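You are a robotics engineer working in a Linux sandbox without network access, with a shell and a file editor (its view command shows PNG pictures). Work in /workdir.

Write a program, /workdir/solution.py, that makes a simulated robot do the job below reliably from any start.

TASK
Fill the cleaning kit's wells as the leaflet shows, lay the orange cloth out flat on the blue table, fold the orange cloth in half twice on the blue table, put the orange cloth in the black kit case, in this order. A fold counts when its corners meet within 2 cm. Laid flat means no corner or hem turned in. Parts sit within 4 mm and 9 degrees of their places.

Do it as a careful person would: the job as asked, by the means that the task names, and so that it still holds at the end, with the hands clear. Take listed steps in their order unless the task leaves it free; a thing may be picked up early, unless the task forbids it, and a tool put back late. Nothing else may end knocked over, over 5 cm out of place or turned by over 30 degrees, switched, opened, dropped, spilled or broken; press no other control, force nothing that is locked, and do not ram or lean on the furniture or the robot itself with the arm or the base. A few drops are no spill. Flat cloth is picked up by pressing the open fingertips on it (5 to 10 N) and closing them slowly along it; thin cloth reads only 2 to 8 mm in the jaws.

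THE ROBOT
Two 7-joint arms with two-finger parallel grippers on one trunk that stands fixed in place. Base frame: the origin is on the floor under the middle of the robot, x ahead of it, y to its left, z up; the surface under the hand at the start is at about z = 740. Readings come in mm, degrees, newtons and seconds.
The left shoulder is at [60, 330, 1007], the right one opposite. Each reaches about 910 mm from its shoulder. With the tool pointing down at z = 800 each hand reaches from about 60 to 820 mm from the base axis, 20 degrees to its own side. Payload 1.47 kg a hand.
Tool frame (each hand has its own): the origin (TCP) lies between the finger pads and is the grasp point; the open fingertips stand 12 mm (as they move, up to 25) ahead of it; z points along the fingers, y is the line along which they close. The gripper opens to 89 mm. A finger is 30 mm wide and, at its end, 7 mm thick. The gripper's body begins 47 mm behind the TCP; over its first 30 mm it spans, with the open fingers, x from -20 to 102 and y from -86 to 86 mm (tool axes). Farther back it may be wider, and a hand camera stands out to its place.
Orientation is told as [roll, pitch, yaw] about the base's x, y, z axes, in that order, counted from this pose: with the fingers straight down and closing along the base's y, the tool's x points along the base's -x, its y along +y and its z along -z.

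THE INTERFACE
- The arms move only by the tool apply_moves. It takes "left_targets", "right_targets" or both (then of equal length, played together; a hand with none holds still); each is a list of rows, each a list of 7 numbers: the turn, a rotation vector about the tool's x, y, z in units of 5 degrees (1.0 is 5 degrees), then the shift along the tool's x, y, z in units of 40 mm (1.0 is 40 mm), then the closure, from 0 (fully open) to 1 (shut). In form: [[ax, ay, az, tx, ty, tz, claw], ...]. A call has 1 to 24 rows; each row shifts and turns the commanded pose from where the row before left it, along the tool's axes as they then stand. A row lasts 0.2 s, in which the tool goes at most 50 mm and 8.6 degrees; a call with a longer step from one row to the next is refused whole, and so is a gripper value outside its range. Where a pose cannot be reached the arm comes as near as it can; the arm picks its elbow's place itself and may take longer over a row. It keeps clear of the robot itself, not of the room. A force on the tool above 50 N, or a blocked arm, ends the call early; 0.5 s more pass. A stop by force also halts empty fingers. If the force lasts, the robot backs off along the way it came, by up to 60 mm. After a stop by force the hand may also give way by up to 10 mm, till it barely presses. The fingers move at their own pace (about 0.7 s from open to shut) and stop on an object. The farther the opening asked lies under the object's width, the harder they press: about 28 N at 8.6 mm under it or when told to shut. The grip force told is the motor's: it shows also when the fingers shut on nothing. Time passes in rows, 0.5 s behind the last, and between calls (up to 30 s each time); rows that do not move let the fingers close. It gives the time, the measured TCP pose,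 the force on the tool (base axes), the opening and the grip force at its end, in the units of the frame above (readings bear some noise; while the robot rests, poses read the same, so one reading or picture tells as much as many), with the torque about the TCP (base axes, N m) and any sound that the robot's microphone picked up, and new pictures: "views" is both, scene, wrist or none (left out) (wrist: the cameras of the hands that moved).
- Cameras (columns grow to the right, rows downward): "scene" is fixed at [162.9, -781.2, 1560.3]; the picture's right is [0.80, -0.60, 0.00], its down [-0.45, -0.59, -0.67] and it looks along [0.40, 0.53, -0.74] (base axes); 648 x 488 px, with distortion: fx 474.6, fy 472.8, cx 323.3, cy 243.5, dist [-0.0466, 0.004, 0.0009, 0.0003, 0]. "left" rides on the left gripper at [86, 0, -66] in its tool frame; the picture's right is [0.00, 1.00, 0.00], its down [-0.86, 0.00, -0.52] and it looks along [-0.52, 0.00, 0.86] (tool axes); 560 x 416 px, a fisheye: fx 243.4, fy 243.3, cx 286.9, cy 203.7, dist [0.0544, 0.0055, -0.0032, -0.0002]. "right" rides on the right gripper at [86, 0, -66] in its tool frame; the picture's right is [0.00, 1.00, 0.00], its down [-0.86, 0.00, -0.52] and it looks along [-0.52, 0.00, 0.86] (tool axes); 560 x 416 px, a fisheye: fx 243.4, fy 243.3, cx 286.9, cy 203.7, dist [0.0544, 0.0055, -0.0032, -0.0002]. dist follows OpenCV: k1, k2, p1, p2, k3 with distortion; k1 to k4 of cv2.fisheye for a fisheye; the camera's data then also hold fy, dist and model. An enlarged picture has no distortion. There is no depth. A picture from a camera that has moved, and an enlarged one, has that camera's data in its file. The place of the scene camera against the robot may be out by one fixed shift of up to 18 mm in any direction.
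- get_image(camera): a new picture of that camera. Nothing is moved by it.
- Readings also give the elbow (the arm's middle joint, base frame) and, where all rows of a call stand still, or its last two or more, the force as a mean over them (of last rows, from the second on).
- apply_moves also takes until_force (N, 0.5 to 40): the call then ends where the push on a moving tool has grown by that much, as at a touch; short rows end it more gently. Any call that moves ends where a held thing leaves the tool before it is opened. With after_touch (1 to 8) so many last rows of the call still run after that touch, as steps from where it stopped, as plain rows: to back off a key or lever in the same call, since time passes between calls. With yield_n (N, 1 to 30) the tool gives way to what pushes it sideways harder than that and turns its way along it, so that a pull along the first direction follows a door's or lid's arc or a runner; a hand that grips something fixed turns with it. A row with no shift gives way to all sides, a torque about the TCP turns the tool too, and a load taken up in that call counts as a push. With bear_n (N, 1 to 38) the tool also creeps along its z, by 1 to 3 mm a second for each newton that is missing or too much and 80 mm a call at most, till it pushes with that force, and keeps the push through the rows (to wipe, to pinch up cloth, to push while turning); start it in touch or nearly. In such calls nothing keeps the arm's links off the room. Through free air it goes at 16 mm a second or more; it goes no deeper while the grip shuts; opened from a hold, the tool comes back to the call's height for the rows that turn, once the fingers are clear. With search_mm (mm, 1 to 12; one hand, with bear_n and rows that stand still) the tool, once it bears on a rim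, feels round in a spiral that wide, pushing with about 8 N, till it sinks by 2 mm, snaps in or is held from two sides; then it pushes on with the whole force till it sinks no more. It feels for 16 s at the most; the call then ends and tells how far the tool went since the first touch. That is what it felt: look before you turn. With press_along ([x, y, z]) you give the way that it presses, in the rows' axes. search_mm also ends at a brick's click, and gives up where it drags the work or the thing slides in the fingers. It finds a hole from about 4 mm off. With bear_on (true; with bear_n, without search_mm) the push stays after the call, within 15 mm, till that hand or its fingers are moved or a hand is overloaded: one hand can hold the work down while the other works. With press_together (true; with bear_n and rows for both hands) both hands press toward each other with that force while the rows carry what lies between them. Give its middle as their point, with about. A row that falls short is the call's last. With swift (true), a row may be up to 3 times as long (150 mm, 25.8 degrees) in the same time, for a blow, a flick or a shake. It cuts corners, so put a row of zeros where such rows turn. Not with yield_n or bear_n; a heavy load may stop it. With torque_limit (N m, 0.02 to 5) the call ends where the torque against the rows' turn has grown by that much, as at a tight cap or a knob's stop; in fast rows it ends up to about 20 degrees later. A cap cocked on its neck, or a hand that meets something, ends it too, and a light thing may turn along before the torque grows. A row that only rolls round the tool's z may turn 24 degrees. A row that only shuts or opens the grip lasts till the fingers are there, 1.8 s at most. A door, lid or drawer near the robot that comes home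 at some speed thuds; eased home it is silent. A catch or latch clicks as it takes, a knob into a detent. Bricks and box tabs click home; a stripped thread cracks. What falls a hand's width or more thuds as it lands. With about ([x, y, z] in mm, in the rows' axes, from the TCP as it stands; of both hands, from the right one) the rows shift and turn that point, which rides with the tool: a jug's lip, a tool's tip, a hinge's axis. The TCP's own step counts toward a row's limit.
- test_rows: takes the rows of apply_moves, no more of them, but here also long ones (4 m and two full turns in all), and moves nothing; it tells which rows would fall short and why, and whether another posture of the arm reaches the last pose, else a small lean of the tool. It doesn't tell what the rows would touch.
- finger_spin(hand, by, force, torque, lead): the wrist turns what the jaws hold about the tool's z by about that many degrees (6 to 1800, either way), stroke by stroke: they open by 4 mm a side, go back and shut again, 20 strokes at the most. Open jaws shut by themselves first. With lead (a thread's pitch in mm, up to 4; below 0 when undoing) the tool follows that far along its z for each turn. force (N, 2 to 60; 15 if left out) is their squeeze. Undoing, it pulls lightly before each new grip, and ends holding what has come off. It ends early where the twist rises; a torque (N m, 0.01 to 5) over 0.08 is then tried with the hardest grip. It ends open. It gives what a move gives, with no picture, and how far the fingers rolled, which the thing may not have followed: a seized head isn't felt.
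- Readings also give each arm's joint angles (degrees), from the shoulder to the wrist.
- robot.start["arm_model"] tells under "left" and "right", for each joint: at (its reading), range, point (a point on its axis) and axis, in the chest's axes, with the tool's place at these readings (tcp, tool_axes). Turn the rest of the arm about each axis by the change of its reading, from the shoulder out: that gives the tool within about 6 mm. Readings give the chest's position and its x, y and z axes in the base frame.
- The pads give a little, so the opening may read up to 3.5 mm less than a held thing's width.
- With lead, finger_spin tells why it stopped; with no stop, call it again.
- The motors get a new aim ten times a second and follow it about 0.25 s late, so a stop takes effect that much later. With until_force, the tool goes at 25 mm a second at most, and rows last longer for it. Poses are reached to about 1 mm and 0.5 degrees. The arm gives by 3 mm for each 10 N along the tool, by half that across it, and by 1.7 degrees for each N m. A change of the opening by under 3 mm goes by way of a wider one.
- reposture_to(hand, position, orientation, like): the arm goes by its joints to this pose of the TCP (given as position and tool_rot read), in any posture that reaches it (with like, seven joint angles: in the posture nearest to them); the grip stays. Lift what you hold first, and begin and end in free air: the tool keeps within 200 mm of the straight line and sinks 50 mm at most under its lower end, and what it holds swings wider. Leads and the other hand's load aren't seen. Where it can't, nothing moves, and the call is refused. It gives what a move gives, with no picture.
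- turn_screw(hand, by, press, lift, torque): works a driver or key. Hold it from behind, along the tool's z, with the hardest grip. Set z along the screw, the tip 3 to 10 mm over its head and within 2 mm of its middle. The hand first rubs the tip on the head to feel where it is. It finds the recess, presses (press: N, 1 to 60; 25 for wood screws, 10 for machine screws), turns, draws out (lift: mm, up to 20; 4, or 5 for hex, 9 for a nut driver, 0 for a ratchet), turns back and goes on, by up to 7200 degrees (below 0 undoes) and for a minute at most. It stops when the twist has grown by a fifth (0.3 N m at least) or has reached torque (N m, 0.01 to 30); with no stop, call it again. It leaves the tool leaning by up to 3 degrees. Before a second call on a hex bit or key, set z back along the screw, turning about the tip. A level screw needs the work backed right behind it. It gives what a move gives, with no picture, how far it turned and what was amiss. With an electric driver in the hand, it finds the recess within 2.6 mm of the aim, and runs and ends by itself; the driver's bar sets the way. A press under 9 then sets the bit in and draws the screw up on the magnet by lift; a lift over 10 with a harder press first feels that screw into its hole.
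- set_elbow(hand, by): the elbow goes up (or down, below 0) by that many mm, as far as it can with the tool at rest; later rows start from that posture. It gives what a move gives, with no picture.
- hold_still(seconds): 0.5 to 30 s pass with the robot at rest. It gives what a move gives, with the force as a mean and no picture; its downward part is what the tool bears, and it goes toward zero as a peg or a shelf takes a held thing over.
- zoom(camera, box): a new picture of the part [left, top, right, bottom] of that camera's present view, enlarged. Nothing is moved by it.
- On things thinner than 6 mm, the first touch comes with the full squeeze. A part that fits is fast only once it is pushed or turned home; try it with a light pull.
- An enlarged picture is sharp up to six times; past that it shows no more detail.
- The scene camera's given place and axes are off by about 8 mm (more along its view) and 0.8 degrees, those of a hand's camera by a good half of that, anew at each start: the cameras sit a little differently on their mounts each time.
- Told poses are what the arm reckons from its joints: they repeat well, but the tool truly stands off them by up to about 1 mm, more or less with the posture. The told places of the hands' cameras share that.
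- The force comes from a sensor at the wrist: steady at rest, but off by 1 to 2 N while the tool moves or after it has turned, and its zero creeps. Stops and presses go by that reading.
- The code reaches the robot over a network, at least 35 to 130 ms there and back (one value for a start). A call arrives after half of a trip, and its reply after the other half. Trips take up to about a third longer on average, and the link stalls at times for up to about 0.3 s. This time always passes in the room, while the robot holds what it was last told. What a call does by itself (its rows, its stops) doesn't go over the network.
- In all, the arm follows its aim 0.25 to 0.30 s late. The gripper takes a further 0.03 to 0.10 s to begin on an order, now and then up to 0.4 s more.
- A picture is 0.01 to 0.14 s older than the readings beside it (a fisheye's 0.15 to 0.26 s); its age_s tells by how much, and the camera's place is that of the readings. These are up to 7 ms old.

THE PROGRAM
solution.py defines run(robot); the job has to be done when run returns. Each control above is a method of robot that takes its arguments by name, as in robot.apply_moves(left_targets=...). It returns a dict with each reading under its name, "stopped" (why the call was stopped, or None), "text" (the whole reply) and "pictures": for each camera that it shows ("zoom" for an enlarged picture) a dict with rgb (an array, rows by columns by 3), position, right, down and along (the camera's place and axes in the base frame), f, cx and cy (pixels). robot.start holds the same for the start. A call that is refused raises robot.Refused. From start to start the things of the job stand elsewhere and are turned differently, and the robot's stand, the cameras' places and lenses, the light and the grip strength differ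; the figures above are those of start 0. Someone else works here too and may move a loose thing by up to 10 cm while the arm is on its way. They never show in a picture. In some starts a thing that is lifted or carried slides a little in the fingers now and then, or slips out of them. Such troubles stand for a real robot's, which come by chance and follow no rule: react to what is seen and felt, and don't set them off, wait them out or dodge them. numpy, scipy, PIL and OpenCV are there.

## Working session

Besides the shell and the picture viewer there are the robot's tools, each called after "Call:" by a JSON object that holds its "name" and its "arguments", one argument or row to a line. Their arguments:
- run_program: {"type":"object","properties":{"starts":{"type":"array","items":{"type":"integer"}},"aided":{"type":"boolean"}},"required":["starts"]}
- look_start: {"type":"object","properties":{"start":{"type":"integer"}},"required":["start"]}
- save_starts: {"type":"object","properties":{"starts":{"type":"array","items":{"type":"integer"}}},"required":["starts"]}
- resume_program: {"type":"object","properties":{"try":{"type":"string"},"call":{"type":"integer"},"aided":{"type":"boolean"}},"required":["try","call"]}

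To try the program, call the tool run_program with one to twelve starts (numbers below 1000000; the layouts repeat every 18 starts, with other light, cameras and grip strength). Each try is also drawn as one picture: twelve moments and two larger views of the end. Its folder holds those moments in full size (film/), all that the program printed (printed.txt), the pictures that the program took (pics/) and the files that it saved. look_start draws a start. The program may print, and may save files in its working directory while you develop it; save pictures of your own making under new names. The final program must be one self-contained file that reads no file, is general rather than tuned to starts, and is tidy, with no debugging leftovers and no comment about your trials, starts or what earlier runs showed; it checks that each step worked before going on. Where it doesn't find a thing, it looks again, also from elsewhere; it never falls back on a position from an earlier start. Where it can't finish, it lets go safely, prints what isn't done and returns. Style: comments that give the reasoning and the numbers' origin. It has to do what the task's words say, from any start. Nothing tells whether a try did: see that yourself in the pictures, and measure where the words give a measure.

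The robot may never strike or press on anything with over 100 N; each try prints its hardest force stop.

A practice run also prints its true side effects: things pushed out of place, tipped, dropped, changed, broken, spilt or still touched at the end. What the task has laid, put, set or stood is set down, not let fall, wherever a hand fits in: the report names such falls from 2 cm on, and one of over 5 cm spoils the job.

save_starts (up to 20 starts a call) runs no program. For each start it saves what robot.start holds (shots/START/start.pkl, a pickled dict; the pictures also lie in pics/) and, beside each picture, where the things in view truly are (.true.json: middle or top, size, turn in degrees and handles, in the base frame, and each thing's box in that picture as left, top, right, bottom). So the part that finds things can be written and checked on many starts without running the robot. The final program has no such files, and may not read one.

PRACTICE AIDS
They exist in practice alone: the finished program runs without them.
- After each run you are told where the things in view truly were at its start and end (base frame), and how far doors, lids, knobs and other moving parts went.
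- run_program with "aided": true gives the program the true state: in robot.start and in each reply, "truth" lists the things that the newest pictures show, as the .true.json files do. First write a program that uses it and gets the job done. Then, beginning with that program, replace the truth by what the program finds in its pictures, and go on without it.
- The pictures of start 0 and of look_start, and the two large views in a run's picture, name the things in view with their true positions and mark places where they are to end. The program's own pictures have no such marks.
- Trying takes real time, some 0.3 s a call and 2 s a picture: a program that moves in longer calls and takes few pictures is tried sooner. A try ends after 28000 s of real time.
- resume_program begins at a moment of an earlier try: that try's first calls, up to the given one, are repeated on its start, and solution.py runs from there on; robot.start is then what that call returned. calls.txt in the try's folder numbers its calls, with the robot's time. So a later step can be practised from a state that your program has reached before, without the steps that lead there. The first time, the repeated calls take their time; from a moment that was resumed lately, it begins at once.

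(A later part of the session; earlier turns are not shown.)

```bash
cd /workdir && cat src/p1_base.py src/p2_eyes.py
```

```text
"""Fill the cleaning kit, lay the orange cloth flat, fold it twice and put it in the case.

All seeing is done with the two wrist cameras, which are first calibrated on the grain of
the table. Lengths are in mm and angles in degrees, in the base frame.
"""
from collections import namedtuple
from contextlib import suppress
from itertools import combinations, permutations

import cv2
import numpy as np
from scipy.ndimage import gaussian_filter1d, map_coordinates
from scipy.optimize import least_squares
from scipy.spatial.transform import Rotation as Rot

HANDS = ('left', 'right')
OTHER = {'left': 'right', 'right': 'left'}
SIDEWAYS = {'left': 1.0, 'right': -1.0}
ABREAST = {'left': 270.0, 'right': 90.0}  # yaws that close along x, with the cameras facing apart
TABLE_Z = 740.0
MAX_GAP = 89.0
UP = np.array([0.0, 0.0, 1.0])
DOWN = np.diag([-1.0, 1.0, -1.0])  # the tool's axes at roll = pitch = yaw = 0
SHOULDER = {'left': np.array([60.0, 330.0, 1007.0]), 'right': np.array([60.0, -330.0, 1007.0])}


class Setback(Exception):
    """A step did not go as planned; the caller looks again or gives up."""


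# ---------------------------------------------------------------------------- geometry

def norm(v):
    return np.linalg.norm(v, axis=-1)


def unit(v):
    v = np.asarray(v, float)
    return v / np.maximum(norm(v), 1e-9)[..., None]


def heading(v):
    return float(np.degrees(np.arctan2(v[1], v[0])))


def direction(angle):
    return np.stack([np.cos(np.radians(angle)), np.sin(np.radians(angle))], -1)


def left_of(v):
    return np.stack([-v[..., 1], v[..., 0]], -1)


def cross(a, b):
    return np.sum(left_of(a) * b, -1)


def turned(v, angle):
    return np.asarray(v, float) @ direction(np.array([angle, angle + 90.0]))


def wrap(angle, period=360.0):
    return (angle + period / 2) % period - period / 2


def at(xy, z):
    """The point or points xy at the height z."""
    xy = np.asarray(xy, float)[..., :2]
    return np.concatenate([xy, np.full(xy.shape[:-1] + (1,), z)], -1)


def square(centre, half, z=TABLE_Z):
    return at([np.add(centre[:2], (i, j)) for i in (-half, 0, half) for j in (-half, 0, half)], z)


def pose(point, yaw, lean=(0.0, 0.0)):
    """A tool pose [x, y, z, yaw, lean x, lean y].

    The yaw is not wrapped, so that it also tells how the last joint is wound. The fingers
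    close along the heading yaw + 90 and point off the vertical toward the lean.
    """
    return np.array([*point[:3], yaw, *lean], float)


def lean_matrix(lean):
    return Rot.from_rotvec([lean[1], -lean[0], 0.0], degrees=True).as_matrix()


def tool_axes(q):
    return lean_matrix(q[4:]) @ Rot.from_euler('z', q[3], degrees=True).as_matrix() @ DOWN


def tip_length(gap):
    """How far the fingertips stand ahead of the TCP, as measured by touching the table."""
    return float(np.interp(gap, [0, 15, 30, 50, 70, 89], [24.6, 25.2, 25.2, 22.9, 18.8, 12.3]))


def mid_yaw(hand, point):
    """The yaw at which the last joint is in the middle of its range of 175 either way."""
    return 180.0 + heading(point[:2] - SHOULDER[hand][:2])


def stretch(hand, q):
    """Shoulder to wrist. By the arm model the wrist lies 247 behind the TCP and 76 aside."""
    z = tool_axes(q)[:, 2]
    v = q[:3] - 247.0 * z - SHOULDER[hand]
    return float(np.hypot(v @ z, norm(v - (v @ z) * z) - 76.0))


def within_reach(hand, q):
    """The pose, leant away from the shoulder till the arm is 25 short of its full 649."""
    q = np.array(q, float)
    for _ in range(45):
        if stretch(hand, q) > 624.0:
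            q[4:] += unit(q[:2] - SHOULDER[hand][:2])
    return q


def by_tips(hand, xy, height, yaw, lean=(0.0, 0.0), gap=0.0):
    """The pose within reach that puts the point between the fingertips at that height over xy."""
    tips = at(xy, TABLE_Z + height)
    q = pose(tips, yaw, lean)
    for _ in range(2):
        q = within_reach(hand, q)
        q[:3] = tips - tool_axes(q)[:, 2] * tip_length(gap)
    return q


# -------------------------------------------------------------------------------- arms

class Arms:
    """Moves the hands through poses in the base frame and keeps the newest readings."""

    def __init__(self, robot):
        self.robot = robot
        self.state = dict(robot.hold_still(seconds=0.5))
        self.opening = {hand: self.gap(hand) for hand in HANDS}

    def gap(self, hand):
        return self.state[hand + '_finger_gap']

    def torque(self, hand):
        return np.array(self.state[hand + '_torque'], float)

    def push(self, hands):
        """The most that one of the hands reads along its fingers; in free air, the sensor's creep."""
        return max(-self.axes(hand)[:, 2] @ self.state[hand + '_ft_force'] for hand in hands)

    def tcp(self, hand):
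        return np.array(self.state[hand + '_position'], float)

    def tips(self, hand):
        return self.tcp(hand) + self.axes(hand)[:, 2] * tip_length(self.gap(hand))

    def axes(self, hand):
        return Rot.from_euler('xyz', self.state[hand + '_tool_rot'], degrees=True).as_matrix() @ DOWN

    def pose(self, hand):
        point, axes = self.tcp(hand), self.axes(hand)
        lean = unit(axes[:2, 2]) * np.degrees(np.arccos(np.clip(-axes[2, 2], -1, 1)))
        yaw = heading((lean_matrix(lean).T @ axes @ DOWN)[:, 0])
        last_joint = self.state[hand + '_joint angles'][6]
        wound = mid_yaw(hand, point) + (last_joint if hand == 'left' else -last_joint)
        return pose(point, wound + wrap(yaw - wound), lean)

    def rows(self, paths, step, turn, gaps):
        """Rows of at most `step` mm and `turn` degrees that keep the hands in time."""
        dense = {hand: [self.pose(hand)] for hand in paths}
        for goals in zip(*(np.atleast_2d(path) for path in paths.values())):
            ways = [within_reach(hand, goal) - dense[hand][-1] for hand, goal in zip(paths, goals)]
            count = max(max(norm(w[:3]) / step, (abs(w[3]) + norm(w[4:])) / turn) for w in ways)
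            shares = np.linspace(0, 1, max(int(np.ceil(count)), 1) + 1)[1:]
            for hand, way in zip(paths, ways):
                dense[hand] += list(dense[hand][-1] + np.outer(shares, way))
        rows = {hand: [] for hand in paths}
        for hand, poses in dense.items():
            openings = np.linspace(self.opening[hand], gaps.get(hand, self.opening[hand]), len(poses))
            for a, b, gap in zip(poses, poses[1:], openings[1:]):
                back = tool_axes(a).T
                spin = Rot.from_matrix(back @ tool_axes(b)).as_rotvec(degrees=True)
                rows[hand].append([*spin / 5, *back @ (b[:3] - a[:3]) / 40, self.claw(gap)])
        return rows

    @staticmethod
    def claw(gap):
        return np.clip(1 - gap / MAX_GAP, 0, 1)

    def play(self, rows, **options):
        """Send the rows, 24 to a call. Gives the reason if they were cut short."""
        for first in range(0, len(next(iter(rows.values()))), 24):
            chunk = {hand: np.array(r[first:first + 24], float) for hand, r in rows.items()}
            targets = {hand + '_targets': r.tolist() for hand, r in chunk.items()}
            self.state.update(self.robot.apply_moves(**targets, **options))
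            self.opening.update({hand: (1 - r[-1, 6]) * MAX_GAP for hand, r in chunk.items()})
            if self.state['stopped']:
                break
        return self.state['stopped']

    def feel(self, paths, step=45.0, turn=8.0, gaps=None, **options):
        """A move that may well be stopped, as by a touch."""
        return self.play(self.rows(paths, step, turn, gaps or {}), **options)

    def move(self, paths, **options):
        """A move that has to arrive."""
        stopped = self.feel(paths, **options)
        if stopped:
            raise Setback(stopped)
        for hand, path in paths.items():
            if norm(self.tcp(hand) - np.atleast_2d(path)[-1, :3]) > 12:
                raise Setback(f'the {hand} hand fell short of its goal')

    def shifted(self, hand, xy=(0.0, 0.0), z=0.0):
        return self.pose(hand) + [xy[0], xy[1], z, 0, 0, 0]

    def grip(self, gaps, rows=1, **options):
        """Set the openings with the hands at rest."""
        ramps = {hand: np.linspace(self.opening[hand], gap, rows + 1)[1:] for hand, gap in gaps.items()}
        still = {hand: [[0] * 6 + [self.claw(g)] for g in ramp] for hand, ramp in ramps.items()}
        return self.play(still, **options)

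    def travel(self, goals, height=TABLE_Z + 135, **options):
        """Up, across and down. At 135 the fingertips pass 20 over the tallest part."""
        paths = {}
        for hand, goal in goals.items():
            paths[hand] = np.array([self.pose(hand), goal, goal])
            paths[hand][:2, 2] = np.maximum(paths[hand][:2, 2], height)
        self.move(paths, **options)

    def park(self, hand):
        """Take the hand out of the other one's way and view."""
        goal = pose([400, SIDEWAYS[hand] * 480 + 100, 1020], ABREAST[hand])
        if norm(self.tcp(hand) - goal[:3]) > 20:
            self.travel({hand: goal})

    def reposture(self, hand, q):
        """Go to a pose in the plain elbow-up posture, from which rows reach the whole table."""
        sign = -1 if hand == 'left' else 1
        middle = mid_yaw(hand, q)
        like = np.array([sign * (middle - 180), -10, 0, 120, 0, 70, sign * (middle - q[3])])
        angles = Rot.from_matrix(tool_axes(q) @ DOWN).as_euler('xyz', degrees=True)
        self.state.update(self.robot.reposture_to(
            hand=hand, position=q[:3].tolist(), orientation=angles.tolist(), like=like.tolist()))


# ----------------------------------------------------------------------------- cameras

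TABLE_RGB = np.array([80.0, 115.0, 175.0])  # pictures are balanced so that the table has this colour
COLOURS = {  # ranges of hue, saturation and value in balanced pictures
    'table': ((205, 232), (0.32, 0.75), (0.42, 1.0)),
    'cap blue': ((223, 250), (0.55, 1.0), (0.35, 1.0)),
    'green': ((95, 178), (0.35, 1.0), (0.12, 1.0)),
    'amber': ((35, 60), (0.50, 1.0), (0.20, 1.0)),
    'orange': ((-25, 34), (0.20, 1.0), (0.10, 1.0)),
    'white': ((-60, 300), (0.0, 0.25), (0.55, 1.0)),
    'dark': ((-60, 300), (0.0, 0.30), (0.0, 0.52)),
}


def coloured(rgb, name):
    hsv = cv2.cvtColor(cv2.GaussianBlur(rgb, (0, 0), 0.8).astype(np.float32) / 255, cv2.COLOR_RGB2HSV)
    hsv[..., 0] = (hsv[..., 0] + 60) % 360 - 60
    low, high = np.array(COLOURS[name], np.float32).T
    return np.all((hsv >= low) & (hsv <= high), -1)


def disc(radius):
    return cv2.getStructuringElement(cv2.MORPH_ELLIPSE, (2 * radius + 1,) * 2)


def camera_axes(pic):
    return np.array([pic['right'], pic['down'], pic['along']], float)


def project(pic, points):
    x, y, z = np.moveaxis((np.asarray(points, float) - pic['position']) @ camera_axes(pic).T, -1, 0)
    if pic.get('model') == 'fisheye':
        radius = np.maximum(np.hypot(x, y), 1e-9)
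        angle = np.arctan2(radius, z)
        scale = angle * np.polyval([*pic['dist'][::-1], 1.0], angle ** 2) / radius
    else:
        scale = 1 / np.maximum(z, 1.0)
    return np.stack([pic['cx'] + pic['f'] * x * scale, pic['cy'] + pic.get('fy', pic['f']) * y * scale], -1)


def rays(pic, pixels):
    return unit(at((np.asarray(pixels) - [pic['cx'], pic['cy']]) / pic['f'], 1.0) @ camera_axes(pic))


def on_plane(pic, pixels, z):
    way = rays(pic, pixels)
    return pic['position'] + way * (z - pic['position'][2]) / way[..., 2:]


def remounted(pic, mount):
    """The picture with its camera shifted (mount[:3]) and turned (mount[3:]) in its own axes."""
    axes = camera_axes(pic)
    right, down, along = Rot.from_rotvec(mount[3:], degrees=True).as_matrix().T @ axes
    return dict(pic, position=pic['position'] + mount[:3] @ axes, right=right, down=down, along=along)


class Grid:
    """A square patch of a level plane; rows run along x and columns along y."""

    def __init__(self, centre, half, cell=1.0):
        self.cell = cell
        self.origin = np.asarray(centre[:2], float) - half
        self.xy = self.point(np.moveaxis(np.indices((int(2 * half / cell) + 1,) * 2), 0, -1))

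    def point(self, index):
        return self.origin + np.asarray(index) * self.cell

    def draw(self, pic, z=TABLE_Z, image=None):
        """The picture, or an image made from it, as it falls on the plane at height z."""
        pixels = project(pic, at(self.xy, z)).clip(-9, 9999).astype(np.float32)
        image = pic['rgb'] if image is None else image.astype(np.float32)
        return cv2.remap(image, pixels, None, cv2.INTER_LINEAR)

    def seen(self, pic, z=TABLE_Z):
        return self.draw(pic, z, np.ones(pic['rgb'].shape[:2])) > 0.99

    def share(self, pic, colour, z=TABLE_Z):
        return self.draw(pic, z, coloured(pic['rgb'], colour))

    def read(self, image, points):
        index = np.moveaxis((np.asarray(points) - self.origin) / self.cell, -1, 0)
        return map_coordinates(image, index, order=1, mode='nearest')


def table_matches(first, second, grid):
    """Pixel pairs at which two pictures show the same patch of the bare table."""
    size, reach = 24, 26  # half a patch, and twice the shift that an ill-mounted camera causes
    bare, grain = [], []
    for pic in (first, second):
        mask = cv2.erode((cv2.blur(grid.share(pic, 'table'), (7, 7)) > 0.5).astype(np.float32), disc(6))
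        rgb = np.log(grid.draw(pic) + np.float32(8))
        tint = rgb[..., 0] - rgb[..., 2]  # shows the mottling, but not the arms' shadows
        mean = cv2.GaussianBlur(tint * mask, (0, 0), 8) / (cv2.GaussianBlur(mask, (0, 0), 8) + 1e-6)
        grain.append((cv2.GaussianBlur(tint, (0, 0), 1) - mean) * mask)
        bare.append(mask)
    edge, pairs = size + reach, []
    for i in range(edge, len(grid.xy) - edge, size):
        for j in range(edge, len(grid.xy) - edge, size):
            patch = np.s_[i - size:i + size + 1, j - size:j + size + 1]
            if min(mask[patch].mean() for mask in bare) < 0.97:
                continue
            around = grain[1][i - edge:i + edge + 1, j - edge:j + edge + 1]
            score = cv2.matchTemplate(around, grain[0][patch], cv2.TM_CCOEFF_NORMED)
            _, best, _, (col, row) = cv2.minMaxLoc(score)
            if best > 0.5 and 0 < min(row, col) and max(row, col) < 2 * reach:
                before, _, after = np.array([score[row - 1:row + 2, col], score[row, col - 1:col + 2]]).T
                peak = (row, col) + 0.5 * (after - before) / (2 * best - before - after + 1e-9)
                places = at(grid.point([(i, j), peak - reach + (i, j)]), TABLE_Z)
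                pairs.append([project(first, places[0]), project(second, places[1])])
    return np.array(pairs).reshape(-1, 2, 2)


def mismatch(first, second, pairs):
    """How far apart the pairs fall on the table, scaled so that lower cameras gain nothing."""
    gaps = on_plane(first, pairs[:, 0], TABLE_Z) - on_plane(second, pairs[:, 1], TABLE_Z)
    return gaps[:, :2].ravel() * 900 / (first['position'][2] + second['position'][2] - 2 * TABLE_Z)


def robust_fit(misfit, start):
    rough = least_squares(misfit, start, loss='soft_l1', f_scale=0.5).x
    return least_squares(misfit, rough, loss='cauchy', f_scale=0.7).x


class Eyes:
    """Takes enlarged wrist pictures, corrected for the camera's mount and colour cast."""

    def __init__(self, arms):
        self.arms = arms
        self.mount = {hand: np.zeros(6) for hand in HANDS}
        self.gain = {hand: np.ones(3) for hand in HANDS}
        self.lens = {}  # each camera's data, in its tool's frame
        for hand in HANDS:
            pic, axes = arms.robot.get_image(camera=hand)['pictures'][hand], arms.axes(hand)
            right, down, along = camera_axes(pic) @ axes
            place = (pic['position'] - arms.tcp(hand)) @ axes
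            self.lens[hand] = dict(pic, position=place, right=right, down=down, along=along)

    def shot(self, hand, points):
        """A picture that just holds these points."""
        lens = self.lens[hand]
        pixels = project(lens, (points - self.arms.tcp(hand)) @ self.arms.axes(hand))
        size = np.array(lens['rgb'].shape[1::-1])
        low = np.clip(pixels.min(0), 0, size - 20)
        box = [int(v) for v in (*low, *np.clip(pixels.max(0), low + 20, size))]
        pic = self.arms.robot.zoom(camera=hand, box=box)['pictures']['zoom']
        return self.corrected(hand, pic)

    def corrected(self, hand, pic):
        rgb = np.clip(pic['rgb'] * self.gain[hand], 0, 255).astype(np.uint8)
        return remounted(dict(pic, rgb=rgb), self.mount[hand])

    def over(self, hand, xy, height, yaw=180.0, tilt=13.0):
        """The pose that puts the camera at that height over xy.

        The fingers hide the lower part of the view; a tilt of 13 centres the rest on xy.
        """
        q = pose(at(xy, TABLE_Z + height), yaw, -tilt * direction(yaw))
        q[:3] -= tool_axes(q) @ self.lens[hand]['position']
        return q

    def stations(self, hand, xy, height, spread):
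        """Three poses in a triangle over xy, so that height shows as parallax in any direction."""
        apex = -1.4 if xy[0] > 450 else 1.4  # on the side where the arm has room
        poses = [self.over(hand, xy + spread * np.array([ahead, aside]), height, tilt=13 - 10 * ahead)
                 for ahead, aside in ((0, -1), (apex, 0), (0, 1))]
        return poses if self.arms.tcp(hand)[1] < xy[1] else poses[::-1]

    def views(self, hand, xy, half, height=450.0):
        pics = []
        for q in self.stations(hand, np.asarray(xy[:2], float), height, 0.27 * height):
            with suppress(Setback):  # a picture from as far as the hand got will do
                self.arms.travel({hand: q}, gaps={hand: MAX_GAP})
            pics.append(self.shot(hand, square(xy, half)))
        return pics

    def calibrate(self):
        """Find the mount errors that make four views of the table agree. Gives the views."""
        centre = {'left': np.array([520.0, 260.0]), 'right': np.array([540.0, -200.0])}
        pics = {hand: [] for hand in HANDS}
        for aside, turn, height in ((0, -90, 450), (-120, 0, 450), (120, 0, 450), (0, 90, 340)):
            goals = {hand: self.over(hand, centre[hand] + (0, aside), height, 180 + sign * turn)
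                     for hand, sign in zip(HANDS, (1, -1))}
            if not pics['left']:
                for hand in HANDS:
                    self.arms.reposture(hand, goals[hand])
            self.arms.move(goals, gaps=dict.fromkeys(HANDS, MAX_GAP))
            for hand in HANDS:
                pics[hand].append(self.shot(hand, square(centre[hand], 0.7 * height)))
        for hand in HANDS:
            table = np.concatenate([pic['rgb'][coloured(pic['rgb'], 'table')] for pic in pics[hand]])
            if len(table) < 10000:
                raise Setback('the blue table is not in view')
            self.gain[hand] = TABLE_RGB / np.median(table, 0)
            self.mount[hand] = self.best_mount(pics[hand], Grid(centre[hand], 280))
        return {hand: [self.corrected(hand, pic) for pic in pics[hand]] for hand in HANDS}

    @staticmethod
    def best_mount(pics, grid):
        matches = [(a, b, table_matches(a, b, grid)) for a, b in combinations(pics, 2)]

        def misfit(mount):
            gaps = [mismatch(remounted(a, mount), remounted(b, mount), pairs) for a, b, pairs in matches]
            # The mounts are said to be off by some 5 mm and half a degree.
            return np.concatenate(gaps + [mount / [10, 10, 10, 1, 1, 1]])

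        return robust_fit(misfit, np.zeros(6))
```

```bash
cd /workdir && sed -n 1,330p src/p4_cloth.py
```

```text
# ------------------------------------------------------------------------ seeing the cloth

SIDE = 297.0  # of the square cloth, measured lying flat

# A place to pinch: a point of the edge, the way into the cloth, how much it looks like a
# corner (0 to 1), and how far along the outline it lies.
Spot = namedtuple('Spot', 'xy inward quality along', defaults=[1.0, 0])


def bell(value, width):
    return np.exp(-0.5 * (value / width) ** 2)


def aligned(pics, grid):
    """Shift each camera so that the bare table coincides: postures leave errors of up to 3 mm."""
    matches = [(i, j, table_matches(pics[i], pics[j], grid)) for i, j in combinations(range(len(pics)), 2)]

    def moved(shifts):
        return [remounted(pic, shift) for pic, shift in zip(pics, shifts.reshape(-1, 6))]

    def misfit(shifts):
        now = moved(shifts)
        prior = shifts.reshape(-1, 6) / [3, 3, 3, 0.5, 0.5, 0.5]
        return np.concatenate([mismatch(now[i], now[j], pairs) for i, j, pairs in matches] + [prior.ravel()])

    return moved(robust_fit(misfit, np.zeros(6 * len(pics))))


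def largest_patch(mask):
    contours, _ = cv2.findContours(mask.astype(np.uint8), cv2.RETR_EXTERNAL, cv2.CHAIN_APPROX_NONE)
    return max(contours, key=cv2.contourArea, default=None)


def evenly(loop):
    """A closed curve resampled to points 1 mm apart in plan."""
    loop = np.vstack([loop, loop[:1]])
    run_length = np.append(0, np.cumsum(norm(np.diff(loop[:, :2], axis=0))))
    return np.column_stack([np.interp(np.arange(run_length[-1]), run_length, column) for column in loop.T])


class Shape:
    """The cloth's outline, anticlockwise, with each point's height over the table."""

    def __init__(self, pics, grid):
        depths = []  # for each picture, how deep each place on the table lies in the cloth's silhouette
        for pic in pics:
            contour = largest_patch(grid.share(pic, 'orange') > 0.5)
            mask = cv2.drawContours(np.zeros(grid.xy.shape[:2], np.uint8), [contour], 0, 1, -1)
            inner, outer = (cv2.distanceTransform(m, cv2.DIST_L2, 5) for m in (mask, 1 - mask))
            depths.append(cv2.GaussianBlur(inner - outer - mask + 0.5, (0, 0), 1))
        loop = evenly(gaussian_filter1d(grid.point(contour[:, 0, ::-1]), 1.2, axis=0, mode='wrap'))
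        # A point's height is the one at which it lies on the other silhouettes' edges too.
        heights = np.arange(-3, 70, 0.5)
        pixels = project(pics[-1], at(loop, TABLE_Z))
        trials = np.array([on_plane(pics[-1], pixels, TABLE_Z + height) for height in heights])
        misses = sum(np.minimum(abs(grid.read(depth, on_plane(pic, project(pic, trials), TABLE_Z)[..., :2]) - 0.5), 8)
                     for pic, depth in zip(pics[:-1], depths))
        best = (gaussian_filter1d(misses, 3, axis=1, mode='wrap') + 0.02 * heights[:, None]).argmin(0)
        height = gaussian_filter1d(heights[best], 1.5, mode='wrap')
        points = evenly(on_plane(pics[-1], pixels, TABLE_Z + height[:, None]))
        self.xy, self.height = points[:, :2], points[:, 2] - TABLE_Z
        self.polygon = self.xy.astype(np.float32)
        moments = cv2.moments(self.polygon)
        self.area = moments['m00']
        self.middle = np.array([moments['m10'], moments['m01']]) / self.area

    def depth(self, xy):
        return cv2.pointPolygonTest(self.polygon, (float(xy[0]), float(xy[1])), True)

    def edges(self, first, last):
        """For every point, the stretch from `first` to `last` mm further on: its start, its
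        way, and how much it looks like a hem, which is straight and lies on the table."""
        steps = np.linspace(first, last, 13).astype(int)
        points = np.array([np.roll(self.xy, -step, 0) for step in steps])
        way = unit(points[-1] - points[0])
        stray = abs(cross(points - points[0], way)).max(0)
        height = np.median([np.roll(self.height, -step) for step in steps], 0)
        return points[0], way, bell(stray, 5) * (0.25 + 0.75 * bell(np.maximum(height - 3, 0), 6))

    def corners(self):
        """Likely corners, best first. A creased tip is blunt, so hems that stop short count too."""
        found = []
        for short, trust in ((4, 1.0), (14, 0.85), (26, 0.7)):
            (a, way_a, hem_a), (b, way_b, hem_b) = (self.edges(s * short, s * (short + 36)) for s in (1, -1))
            sine = np.maximum(cross(way_a, way_b), 0.3)
            angle = np.degrees(np.arctan2(cross(way_a, way_b), np.sum(way_a * way_b, 1))) % 360
            back_a, back_b = cross(a - b, way_b) / sine, cross(a - b, way_a) / sine
            quality = trust * hem_a * hem_b * bell(angle - 90, 15) * bell(back_a - back_b, 15)
            found += map(Spot, a - way_a * back_a[:, None], unit(way_a + way_b), quality, range(len(a)))
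        spots = []
        for spot in sorted((s for s in found if s.quality > 0.005), key=lambda s: -s.quality):
            if all(abs(wrap(spot.along - other.along, len(self.xy))) > 45 for other in spots):
                spots.append(spot)
        return spots

    def best_hem(self):
        """The two corners that look most like the ends of one hem, anticlockwise, or None."""
        best, ends = 0.12, None
        for first, last in permutations(self.corners(), 2):
            length = (last.along - first.along) % len(self.xy)
            low = np.mean(np.roll(self.height, -first.along)[:length] < 5)  # a folded edge stands higher
            # Blunt tips and pleats shorten the outline between them, but nothing lengthens it.
            fit = bell(min(length - SIDE + 15, 0), 45) * bell(max(length - SIDE, 0), 15)
            score = np.sqrt(first.quality * last.quality) * fit * min(2 * low, 1)
            if score > best and norm(first.xy - last.xy) > 190:
                best, ends = score, (first, last)
        return ends

    def rim(self):
        """Spots all round the outline, for when no corner can be had."""
        inward = left_of(unit(np.roll(self.xy, -15, 0) - np.roll(self.xy, 15, 0)))
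        return [Spot(self.xy[i], inward[i], 0.02 * bell(self.height[i], 12), i) for i in range(0, len(self.xy), 25)]

    def quad(self):
        """Where the four best straight edges meet: far left, near left, near right, far right."""
        corners = cv2.boxPoints(cv2.minAreaRect(self.polygon)).astype(float)
        corners = np.array(sorted(corners, key=lambda c: heading(c - self.middle) % 360))
        for _ in range(2):
            lines = []
            for a, b in zip(corners, np.roll(corners, -1, 0)):
                probes = a + np.outer(np.linspace(0.14, 0.86, 30), b - a)
                nearest = self.polygon[norm(self.xy - probes[:, None]).argmin(1)]
                way, point = cv2.fitLine(nearest, cv2.DIST_HUBER, 0, 0.01, 0.01).reshape(2, 2)
                lines.append([*left_of(way), left_of(way) @ point])
            pairs = np.stack([np.roll(lines, 1, 0), lines], 1)
            corners = np.array([np.linalg.lstsq(pair[:, :2], pair[:, 2], rcond=None)[0] for pair in pairs], float)
        return corners

    def sides(self):
        """The lengths of the far, left, near and right sides."""
        corners = self.quad()
        return norm(corners - np.roll(corners, 1, 0))

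    def lacks(self):
        """How far the cloth stops short of each corner of its quad."""
        return -np.array([self.depth(corner) for corner in self.quad()])

    def is_flat(self):
        """The smallest tip that turns in lacks 13 mm, the narrowest hem 20."""
        return self.area > 0.96 * SIDE ** 2 and self.sides().min() > SIDE - 12 and self.lacks().max() < 10.5


def near_edge(pics, grid, guess):
    """The x at which the blue begins, or the guess if the pictures don't show it."""
    found = []
    for pic in pics:
        blue, seen = grid.share(pic, 'table'), grid.seen(pic) & (grid.share(pic, 'orange') < 0.5)
        rows = np.flatnonzero(abs(grid.xy[:, 0, 0] - guess) < 20)
        if len(rows) > 35:
            clear = seen[rows].all(0) & (blue[rows[:3]].max(0) < 0.1) & (blue[rows[-3:]].min(0) > 0.9)
            found += list(grid.xy[rows[-1], 0, 0] + 0.5 - blue[rows].sum(0)[clear])
    return float(np.median(found)) if len(found) > 60 else guess


def cloth_in(pic, grid):
    """The middle of the cloth as the picture shows it and whether all of it is in view, or None."""
    contour = largest_patch(grid.share(pic, 'orange') > 0.5)
    if contour is None or cv2.contourArea(contour) * grid.cell ** 2 < 2000:
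        return None
    rows, cols = contour[:, 0, ::-1].T
    in_view = cv2.erode(grid.seen(pic).astype(np.uint8), disc(3), borderValue=0)
    points = grid.xy[rows, cols]
    return (points.min(0) + points.max(0)) / 2, bool(in_view[rows, cols].all())


# ---------------------------------------------------------------------- handling the cloth

class Cloth:
    """Lays the cloth flat, folds it and stows it."""
    GAP = 55.0  # jaws before a pinch
    BITE = 38.0  # inner finger to hem; with less the cloth doesn't buckle up into the jaws

    def __init__(self, arms, eyes, table, case, seen):
        self.arms, self.eyes, self.table, self.case = arms, eyes, table, case
        self.where = seen
        self.clearance = table.clearance(case)
        self.place = self.free_place()
        self.edge = self.place[0] - SIDE / 2 - 40  # the table's near edge; every look refines it
        # Where the cloth's left side goes for work at that edge: the left wrist must stay 300
        # from its own shoulder, and the right hand needs 100 beside the case.
        self.lane = max(523 - self.edge / 2, case.point(outline(0, CASE_HALF)[0])[:, 1].max() + 100 + SIDE)

    def free_place(self):
        """The middle of the free square nearest to the robot, with room for fingers all round."""
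        clear = (self.clearance > 40) & (self.case.distance(self.table.grid.xy) > 80)
        cells = int(SIDE / self.table.grid.cell) | 1
        places = self.table.grid.xy[cv2.erode(clear.astype(np.uint8), np.ones((cells, cells))) > 0]
        places = places[places[:, 1] > self.case.xy[1] + SIDE]
        if not len(places):
            raise Setback('there is no room for the cloth on the table')
        return places[(places[:, 0] + 0.2 * abs(places[:, 1] - 60)).argmin()]

    def look(self, hand='left', half=270.0, height=450.0):
        """Find the cloth's outline, beginning where it was last."""
        self.arms.park(OTHER[hand])
        elsewhere = [self.place + (0, y) for y in (0, 280, -250)]
        for _ in range(6):
            pics = self.eyes.views(hand, self.where, half, height)
            grid = Grid(self.where, half + 60)
            found = [cloth_in(pic, grid) for pic in pics]
            if all(f and f[1] for f in found):
                pics = aligned(pics, grid)
                shape = Shape(pics, grid)
                self.where, self.edge = shape.middle, near_edge(pics, grid, self.edge)
                return shape
            if any(found):
                self.where = np.mean([f[0] for f in found if f], 0)
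            elif elsewhere:
                self.where = elsewhere.pop(0)
            half, height = 330.0, 450.0
        raise Setback('the orange cloth is not to be seen')

    # ---- pinching and letting go

    def pinch(self, grips, lean=0.0, gap=GAP, bite=BITE):
        """Pinch at the spots; grips maps each hand to its spot and yaw.

        At a hem the inner finger pins the cloth and stays where it is, for it would drag all
        of the cloth along; the outer one starts on the table and pushes the hem up into a
        ridge. At a spot with no inward way both fingers draw the cloth together.
        """
        arms = self.arms
        goals = {hand: by_tips(hand, spot.xy + spot.inward * (bite - gap / 2), 12, yaw, lean * spot.inward, gap)
                 for hand, (spot, yaw) in grips.items()}
        arms.travel({hand: q + [0, 0, 20, 0, 0, 0] for hand, q in goals.items()}, gaps=dict.fromkeys(grips, gap))
        creep = arms.push(grips)
        arms.move(goals, step=10)
        arms.grip(dict.fromkeys(grips, gap), rows=8, bear_n=max(5 + creep, 1))
        if any(norm(spot.inward) for spot, _ in grips.values()):
            arms.feel({hand: arms.shifted(hand, spot.inward * gap / 2) for hand, (spot, _) in grips.items()},
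                      step=2.3, gaps=dict.fromkeys(grips, 0), bear_n=max(7 + creep, 1))
        else:
            arms.grip(dict.fromkeys(grips, 0), rows=12, bear_n=max(7 + creep, 1))
        arms.grip(dict.fromkeys(grips, 0))
        self.check_hold(grips)

    def check_hold(self, hands):
        if min(self.arms.gap(hand) for hand in hands) < 0.7:  # one layer reads 1.5 or more
            raise Setback('the cloth is not in the fingers')

    def carry(self, paths, **options):
        self.arms.move(paths, **options)
        self.check_hold(paths)

    def release(self, ways, gap=46.0, stroke=32.0):
        """Let go of edges that were laid down going the given ways.

        The leading finger opens alone, so the edge falls forward. The pinch has creased it;
        the trailing finger strokes it outward and presses it down.
        """
        arms, gaps = self.arms, dict.fromkeys(ways, gap)
        arms.feel({hand: arms.shifted(hand, way * gap / 2) for hand, way in ways.items()}, step=4, gaps=gaps)
        arms.grip(gaps)
        if stroke:
            arms.move({hand: arms.shifted(hand, way * stroke, -2) for hand, way in ways.items()}, step=6)
            arms.grip(gaps, rows=6, bear_n=6)
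        arms.move({hand: arms.shifted(hand, z=60) for hand in ways}, step=20)

    def drop(self):
        """After a setback, lower what is still held onto the table and let go."""
        arms = self.arms
        hands = [hand for hand in HANDS if arms.opening[hand] < 1 and arms.gap(hand) > 0.7]
        if hands:
            arms.feel({hand: arms.shifted(hand, z=min(TABLE_Z + 65 - arms.tcp(hand)[2], 0)) for hand in hands}, step=25)
            self.where = arms.tcp(hands[0])[:2]
        arms.grip({hand: max(arms.opening[hand], 46.0) for hand in HANDS})

    def grip_at(self, hand, spot, wanted):
        """The spot and yaw nearest to the wanted yaw that the wrist allows, and how safe they are."""
        middle = mid_yaw(hand, spot.xy)
        yaw = np.clip(wanted, middle - 160, middle + 160)
        spot = spot._replace(inward=turned(spot.inward, yaw - wanted))
        centre = spot.xy + spot.inward * (self.BITE - self.GAP / 2)
        fingers = centre + turned([(x, y) for x in (-15, 15) for y in (-35, 35)], yaw)
        free = self.table.grid.read(self.clearance, fingers).min() > 2 and self.case.distance(fingers).min() > 15
        lean = by_tips(hand, centre, 0, yaw)[4:]  # a lean along the jaws' way lifts one finger off
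        return (spot, yaw), free * bell(yaw - wanted, 25) * bell(norm(lean), 12) * bell(lean @ spot.inward, 4)

    # ---- laying flat

    def lay_flat(self):
        done = []
        for _ in range(14):
            shape = self.look()
            if shape.is_flat():
                return shape
            hem = shape.best_hem()
            lacks = shape.lacks()
            faults = lacks + np.roll(lacks, 1) + 3 * abs(shape.sides() - SIDE) + (8, 4, 0, 4)
            try:
                if shape.area > 0.85 * SIDE ** 2 and faults.min() < 60 and done[-3:] != ['edge'] * 3:
                    done.append('edge')
                    self.lay_by_edge(shape, faults.argmin())
                elif hem and done[-2:] != ['two', 'two']:
                    grips, swing, safety = self.hem_grips(hem)
                    if safety < 0.25 and done[-1:] != ['turn']:
                        done.append('turn')
                        self.where = self.place + (40, 0)
                        self.slide(shape.middle, self.where, -swing)
                    else:
                        done.append('two')
                        self.lay_by_two(grips)
                else:
                    done.append('one')
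                    self.lay_by_one(shape)
            except Setback as setback:
                print(f'laying the cloth flat: {setback}')
                self.drop()
        raise Setback('the cloth does not lie flat')

    def hem_grips(self, ends):
        """Grips for a hem's two ends, the hem's angle to the table's edge, and how safe they are."""
        swing, grips, safety = wrap(heading(ends[0].xy - ends[1].xy) - 90), {}, 1.0
        for hand, spot in zip(HANDS, ends):
            twist = wrap(heading(spot.inward) - swing)
            grips[hand], safe = self.grip_at(hand, spot, ABREAST[hand] + swing + twist)
            safety *= safe
        return grips, swing, safety * (abs(swing) < 60)  # beyond that, one arm is in the other's way

    def lay_by_one(self, shape):
        """Hang the cloth from one corner and trail it toward the near right, turning it over.

        It opens to a kite, with one hem lying straight along the near side.
        """
        arms, hand, yaw = self.arms, 'left', 160.0
        way = direction(yaw + 90)
        options = [self.grip_at(hand, spot, yaw + wrap(heading(spot.inward) - heading(way)))
                   for spot in shape.corners() + shape.rim()]
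```

```bash
cd /workdir && sed -n 330,700p src/p4_cloth.py; cat src/p5_run.py
```

```text
                   for spot in shape.corners() + shape.rim()]
        grip, safety = max(options, key=lambda option: option[0][0].quality * option[1])
        if safety < 0.01:
            raise Setback('no edge of the cloth can be pinched')
        self.pinch({hand: grip})
        end = self.place + (10, -70)

        def before(distance, height):
            return by_tips(hand, end - way * distance, height, yaw)

        self.carry({hand: [arms.shifted(hand, z=150), before(440, 420)]}, step=35)
        self.carry({hand: [before(120, 65), before(0, 10)]}, step=30)
        self.where = end - way * 160
        self.release({hand: way})

    def abreast(self, width, *stops):
        """Paths for two hands that hold the cloth between them.

        A stop gives the fingertips' distance from the near side of the place and their height,
        then how far the fingers lean toward each other and how far the jaws turn inward.
        """
        return {hand: [by_tips(hand, self.place + (x - SIDE / 2, side * width / 2), z,
                               ABREAST[hand] - side * twist, (0, -side * lean)) for x, z, lean, twist in stops]
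                for hand, side in SIDEWAYS.items()}

    def width(self):
        return norm(self.arms.tips('left') - self.arms.tips('right'))

    def lay_by_two(self, grips):
        """Hang the cloth from two corners, pull the hem taut and trail it toward the robot.

        The fingers point along the cloth's diagonals, or its side hems would curl.
        """
        arms = self.arms
        self.pinch(grips)
        self.carry({hand: arms.shifted(hand, z=140) for hand in HANDS}, step=30)
        self.carry(self.abreast(self.width() - 10, (170, 320, 35, 0)), step=30)
        arms.feel(self.abreast(310, (170, 320, 35, 0)), step=5, until_force=2.5)
        self.check_hold(HANDS)
        taut = self.width() - 6
        self.carry(self.abreast(taut, (345, 310, 35, 0)), step=30)
        self.carry(self.abreast(taut, (180, 130, 30, 15), (105, 50, 12, 35), (28, 10, 0, 45)), step=25)
        self.where = self.place
        self.release({hand: unit([-1, side]) for hand, side in SIDEWAYS.items()})

    def lay_by_edge(self, shape, side):
        """Hang the cloth from one side and draw it over the table's edge, which wipes out what is turned in."""
        starts = self.take_corners(self.overhang(shape, side))
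        stops = ((45, 70, 45, 50), (130, 140, 90, 55), (150, 320, 90, 55), (-8, 320, 90, 55), (-8, 215, 90, 55),
                 (190, 90, 120, 55), (290, 40, 160, 50), (340, 14, 175, 45))
        self.carry({hand: [by_tips(hand, starts[hand] + (x, 0), z, 180 + side * roll, (0, -side * lean))
                           for x, z, roll, lean in stops] for hand, side in SIDEWAYS.items()}, step=22)
        self.where = np.mean(list(starts.values()), 0) + (200, 0)
        self.withdraw(HANDS)

    # ---- working at the table's edge

    def slide(self, xy, goal, angle):
        """Press the open fingers on the cloth at xy, and move and turn it; all of it follows."""
        arms, hand = self.arms, 'left'
        arms.park('right')
        yaw = mid_yaw(hand, xy) - angle / 2
        arms.travel({hand: by_tips(hand, xy, 40, yaw, gap=MAX_GAP)}, gaps={hand: MAX_GAP})
        force = max(4 + arms.push([hand]), 1)
        arms.move({hand: arms.shifted(hand, z=-28)}, step=10)
        arms.grip({hand: MAX_GAP}, rows=10, bear_n=force)
        arms.feel({hand: arms.pose(hand) + [*(goal - xy), 0, angle, 0, 0]}, step=12, turn=4, bear_n=force)
        arms.move({hand: arms.shifted(hand, z=60)}, step=20)

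    def overhang(self, shape, side, by=24.0):
        """Slide the cloth so that one side (0 far, 1 left, 2 near, 3 right) juts out over the near edge."""
        corners = np.roll(shape.quad(), 2 - side, 0)
        angle = wrap(90 - heading(corners[1] - corners[2]))
        goal = turned(corners - corners[1], angle) + (self.edge - by, self.lane)
        self.where = goal.mean(0)
        self.slide(corners.mean(0), self.where, angle)
        corners = self.look(half=220, height=380).quad()
        if abs(corners - goal).max() > 30:
            raise Setback('the cloth did not follow the hand to the edge')
        return corners

    def take(self, grips):
        """Close the jaws on both faces of the overhang; grips give the fingertips' place, their way and the yaw."""
        arms, gap = self.arms, 56.0

        def lower_finger(*stops):
            """Paths that bring the lower fingertip so far back, away from the table and up."""
            rise = gap / 2 * np.sqrt(0.5)
            return {hand: [by_tips(hand, xy + way * (rise - back) - (away, 0), z + rise, yaw, 45 * way, gap)
                           for back, away, z in stops] for hand, (xy, way, yaw) in grips.items()}

        arms.travel({hand: path[0] for hand, path in lower_finger((45, 8, 50)).items()}, gaps=dict.fromkeys(grips, gap))
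        arms.move(lower_finger((45, 8, -32), (0, 0, -32), (7, 6, -17), (7, 0, -15)), step=10)
        arms.move({hand: by_tips(hand, xy, 2, yaw, 45 * way) for hand, (xy, way, yaw) in grips.items()},
                  step=1.5, gaps=dict.fromkeys(grips, 0))
        arms.grip(dict.fromkeys(grips, 0))
        self.check_hold(grips)

    def take_corners(self, corners):
        """Take the two near corners from the sides. Gives the fingertips' places."""
        places = {hand: np.array([self.edge - 19, corner[1] - SIDEWAYS[hand] * 24])
                  for hand, corner in zip(HANDS, corners[1:3])}
        self.take({hand: (xy, np.array([0, -SIDEWAYS[hand]]), 180.0) for hand, xy in places.items()})
        return places

    def withdraw(self, hands):
        """Open a little and draw the lower finger out from under the cloth."""
        arms = self.arms
        arms.grip({hand: arms.gap(hand) + 12 for hand in hands})
        backs = {hand: -unit(arms.pose(hand)[4:]) for hand in hands}
        arms.move({hand: [arms.shifted(hand, 28 * back, 16), arms.shifted(hand, 40 * back, 90)]
                   for hand, back in backs.items()}, step=10)

    def fold(self, shape, side):
        """Turn one side over onto the opposite one, corner onto corner."""
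        corners = self.overhang(shape, side)
        starts = self.take_corners(corners)
        paths = {}
        for hand, far in zip(HANDS, corners[[0, 3]]):
            start, side = starts[hand], SIDEWAYS[hand]
            end = far - (9, side * 24)
            paths[hand] = [by_tips(hand, start + (end - start) * (1 - np.cos(np.pi * share)) / 2,
                                   2 + 95 * np.sin(np.pi * share) + 12 * share, 180 + side * 175 * share,
                                   (0, -side * (45 + 15 * np.sin(np.pi * share))))
                           for share in np.linspace(0, 1, 13)[1:]]
        self.carry(paths, step=18)
        self.where = np.average(corners, 0, [3, 1, 1, 3])
        self.withdraw(HANDS)

    def stow(self, shape):
        arms, hand = self.arms, 'right'
        corner = self.overhang(shape, 0, 26)[2]
        arms.park('left')
        xy = np.array([self.edge - 19, corner[1] + 28])
        self.take({hand: (xy, np.array([0.0, 1.0]), 180.0)})
        self.carry({hand: [by_tips(hand, xy + shift, z, yaw, (0, 45))
                           for shift, z, yaw in ((25, 60, 150), (75, 140, 105), (110, 240, 90))]}, step=15)
        tray, skew = self.case.point(TRAY_MIDDLE), wrap(self.case.yaw, 90)
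        stops = [by_tips(hand, tray + turned(xy, skew), z, yaw + skew, 45 * direction(450 - yaw + skew))
                 for xy, z, yaw in (((70, -70), 240, 225), ((70, -70), 195, 225), ((15, -20), 135, 215),
                                    ((-35, 22), 70, 195), ((-62, 44), 18, 182))]
        self.carry({hand: [by_tips(hand, tray + (40, 150), 250, 160, (-42, 15)), stops[0]]}, step=25)
        self.carry({hand: stops[1:]}, step=10)
        self.where = tray
        self.withdraw([hand])


def run(robot):
    arms = Arms(robot)
    eyes = Eyes(arms)
    pics = eyes.calibrate()
    table = Table(pics['left'] + pics['right'])
    kit = Kit(arms, eyes, table)
    kit.fill()
    seen = [cloth_in(pic, table.grid) for pic in pics['left']]
    cloth = Cloth(arms, eyes, table, kit.case, np.mean([s[0] for s in seen if s], 0))
    cloth.fold(cloth.lay_flat(), 2)
    cloth.fold(cloth.look(half=210, height=330), 1)
    cloth.stow(cloth.look(half=150, height=300))
    cloth.look('right', half=150, height=330)
```

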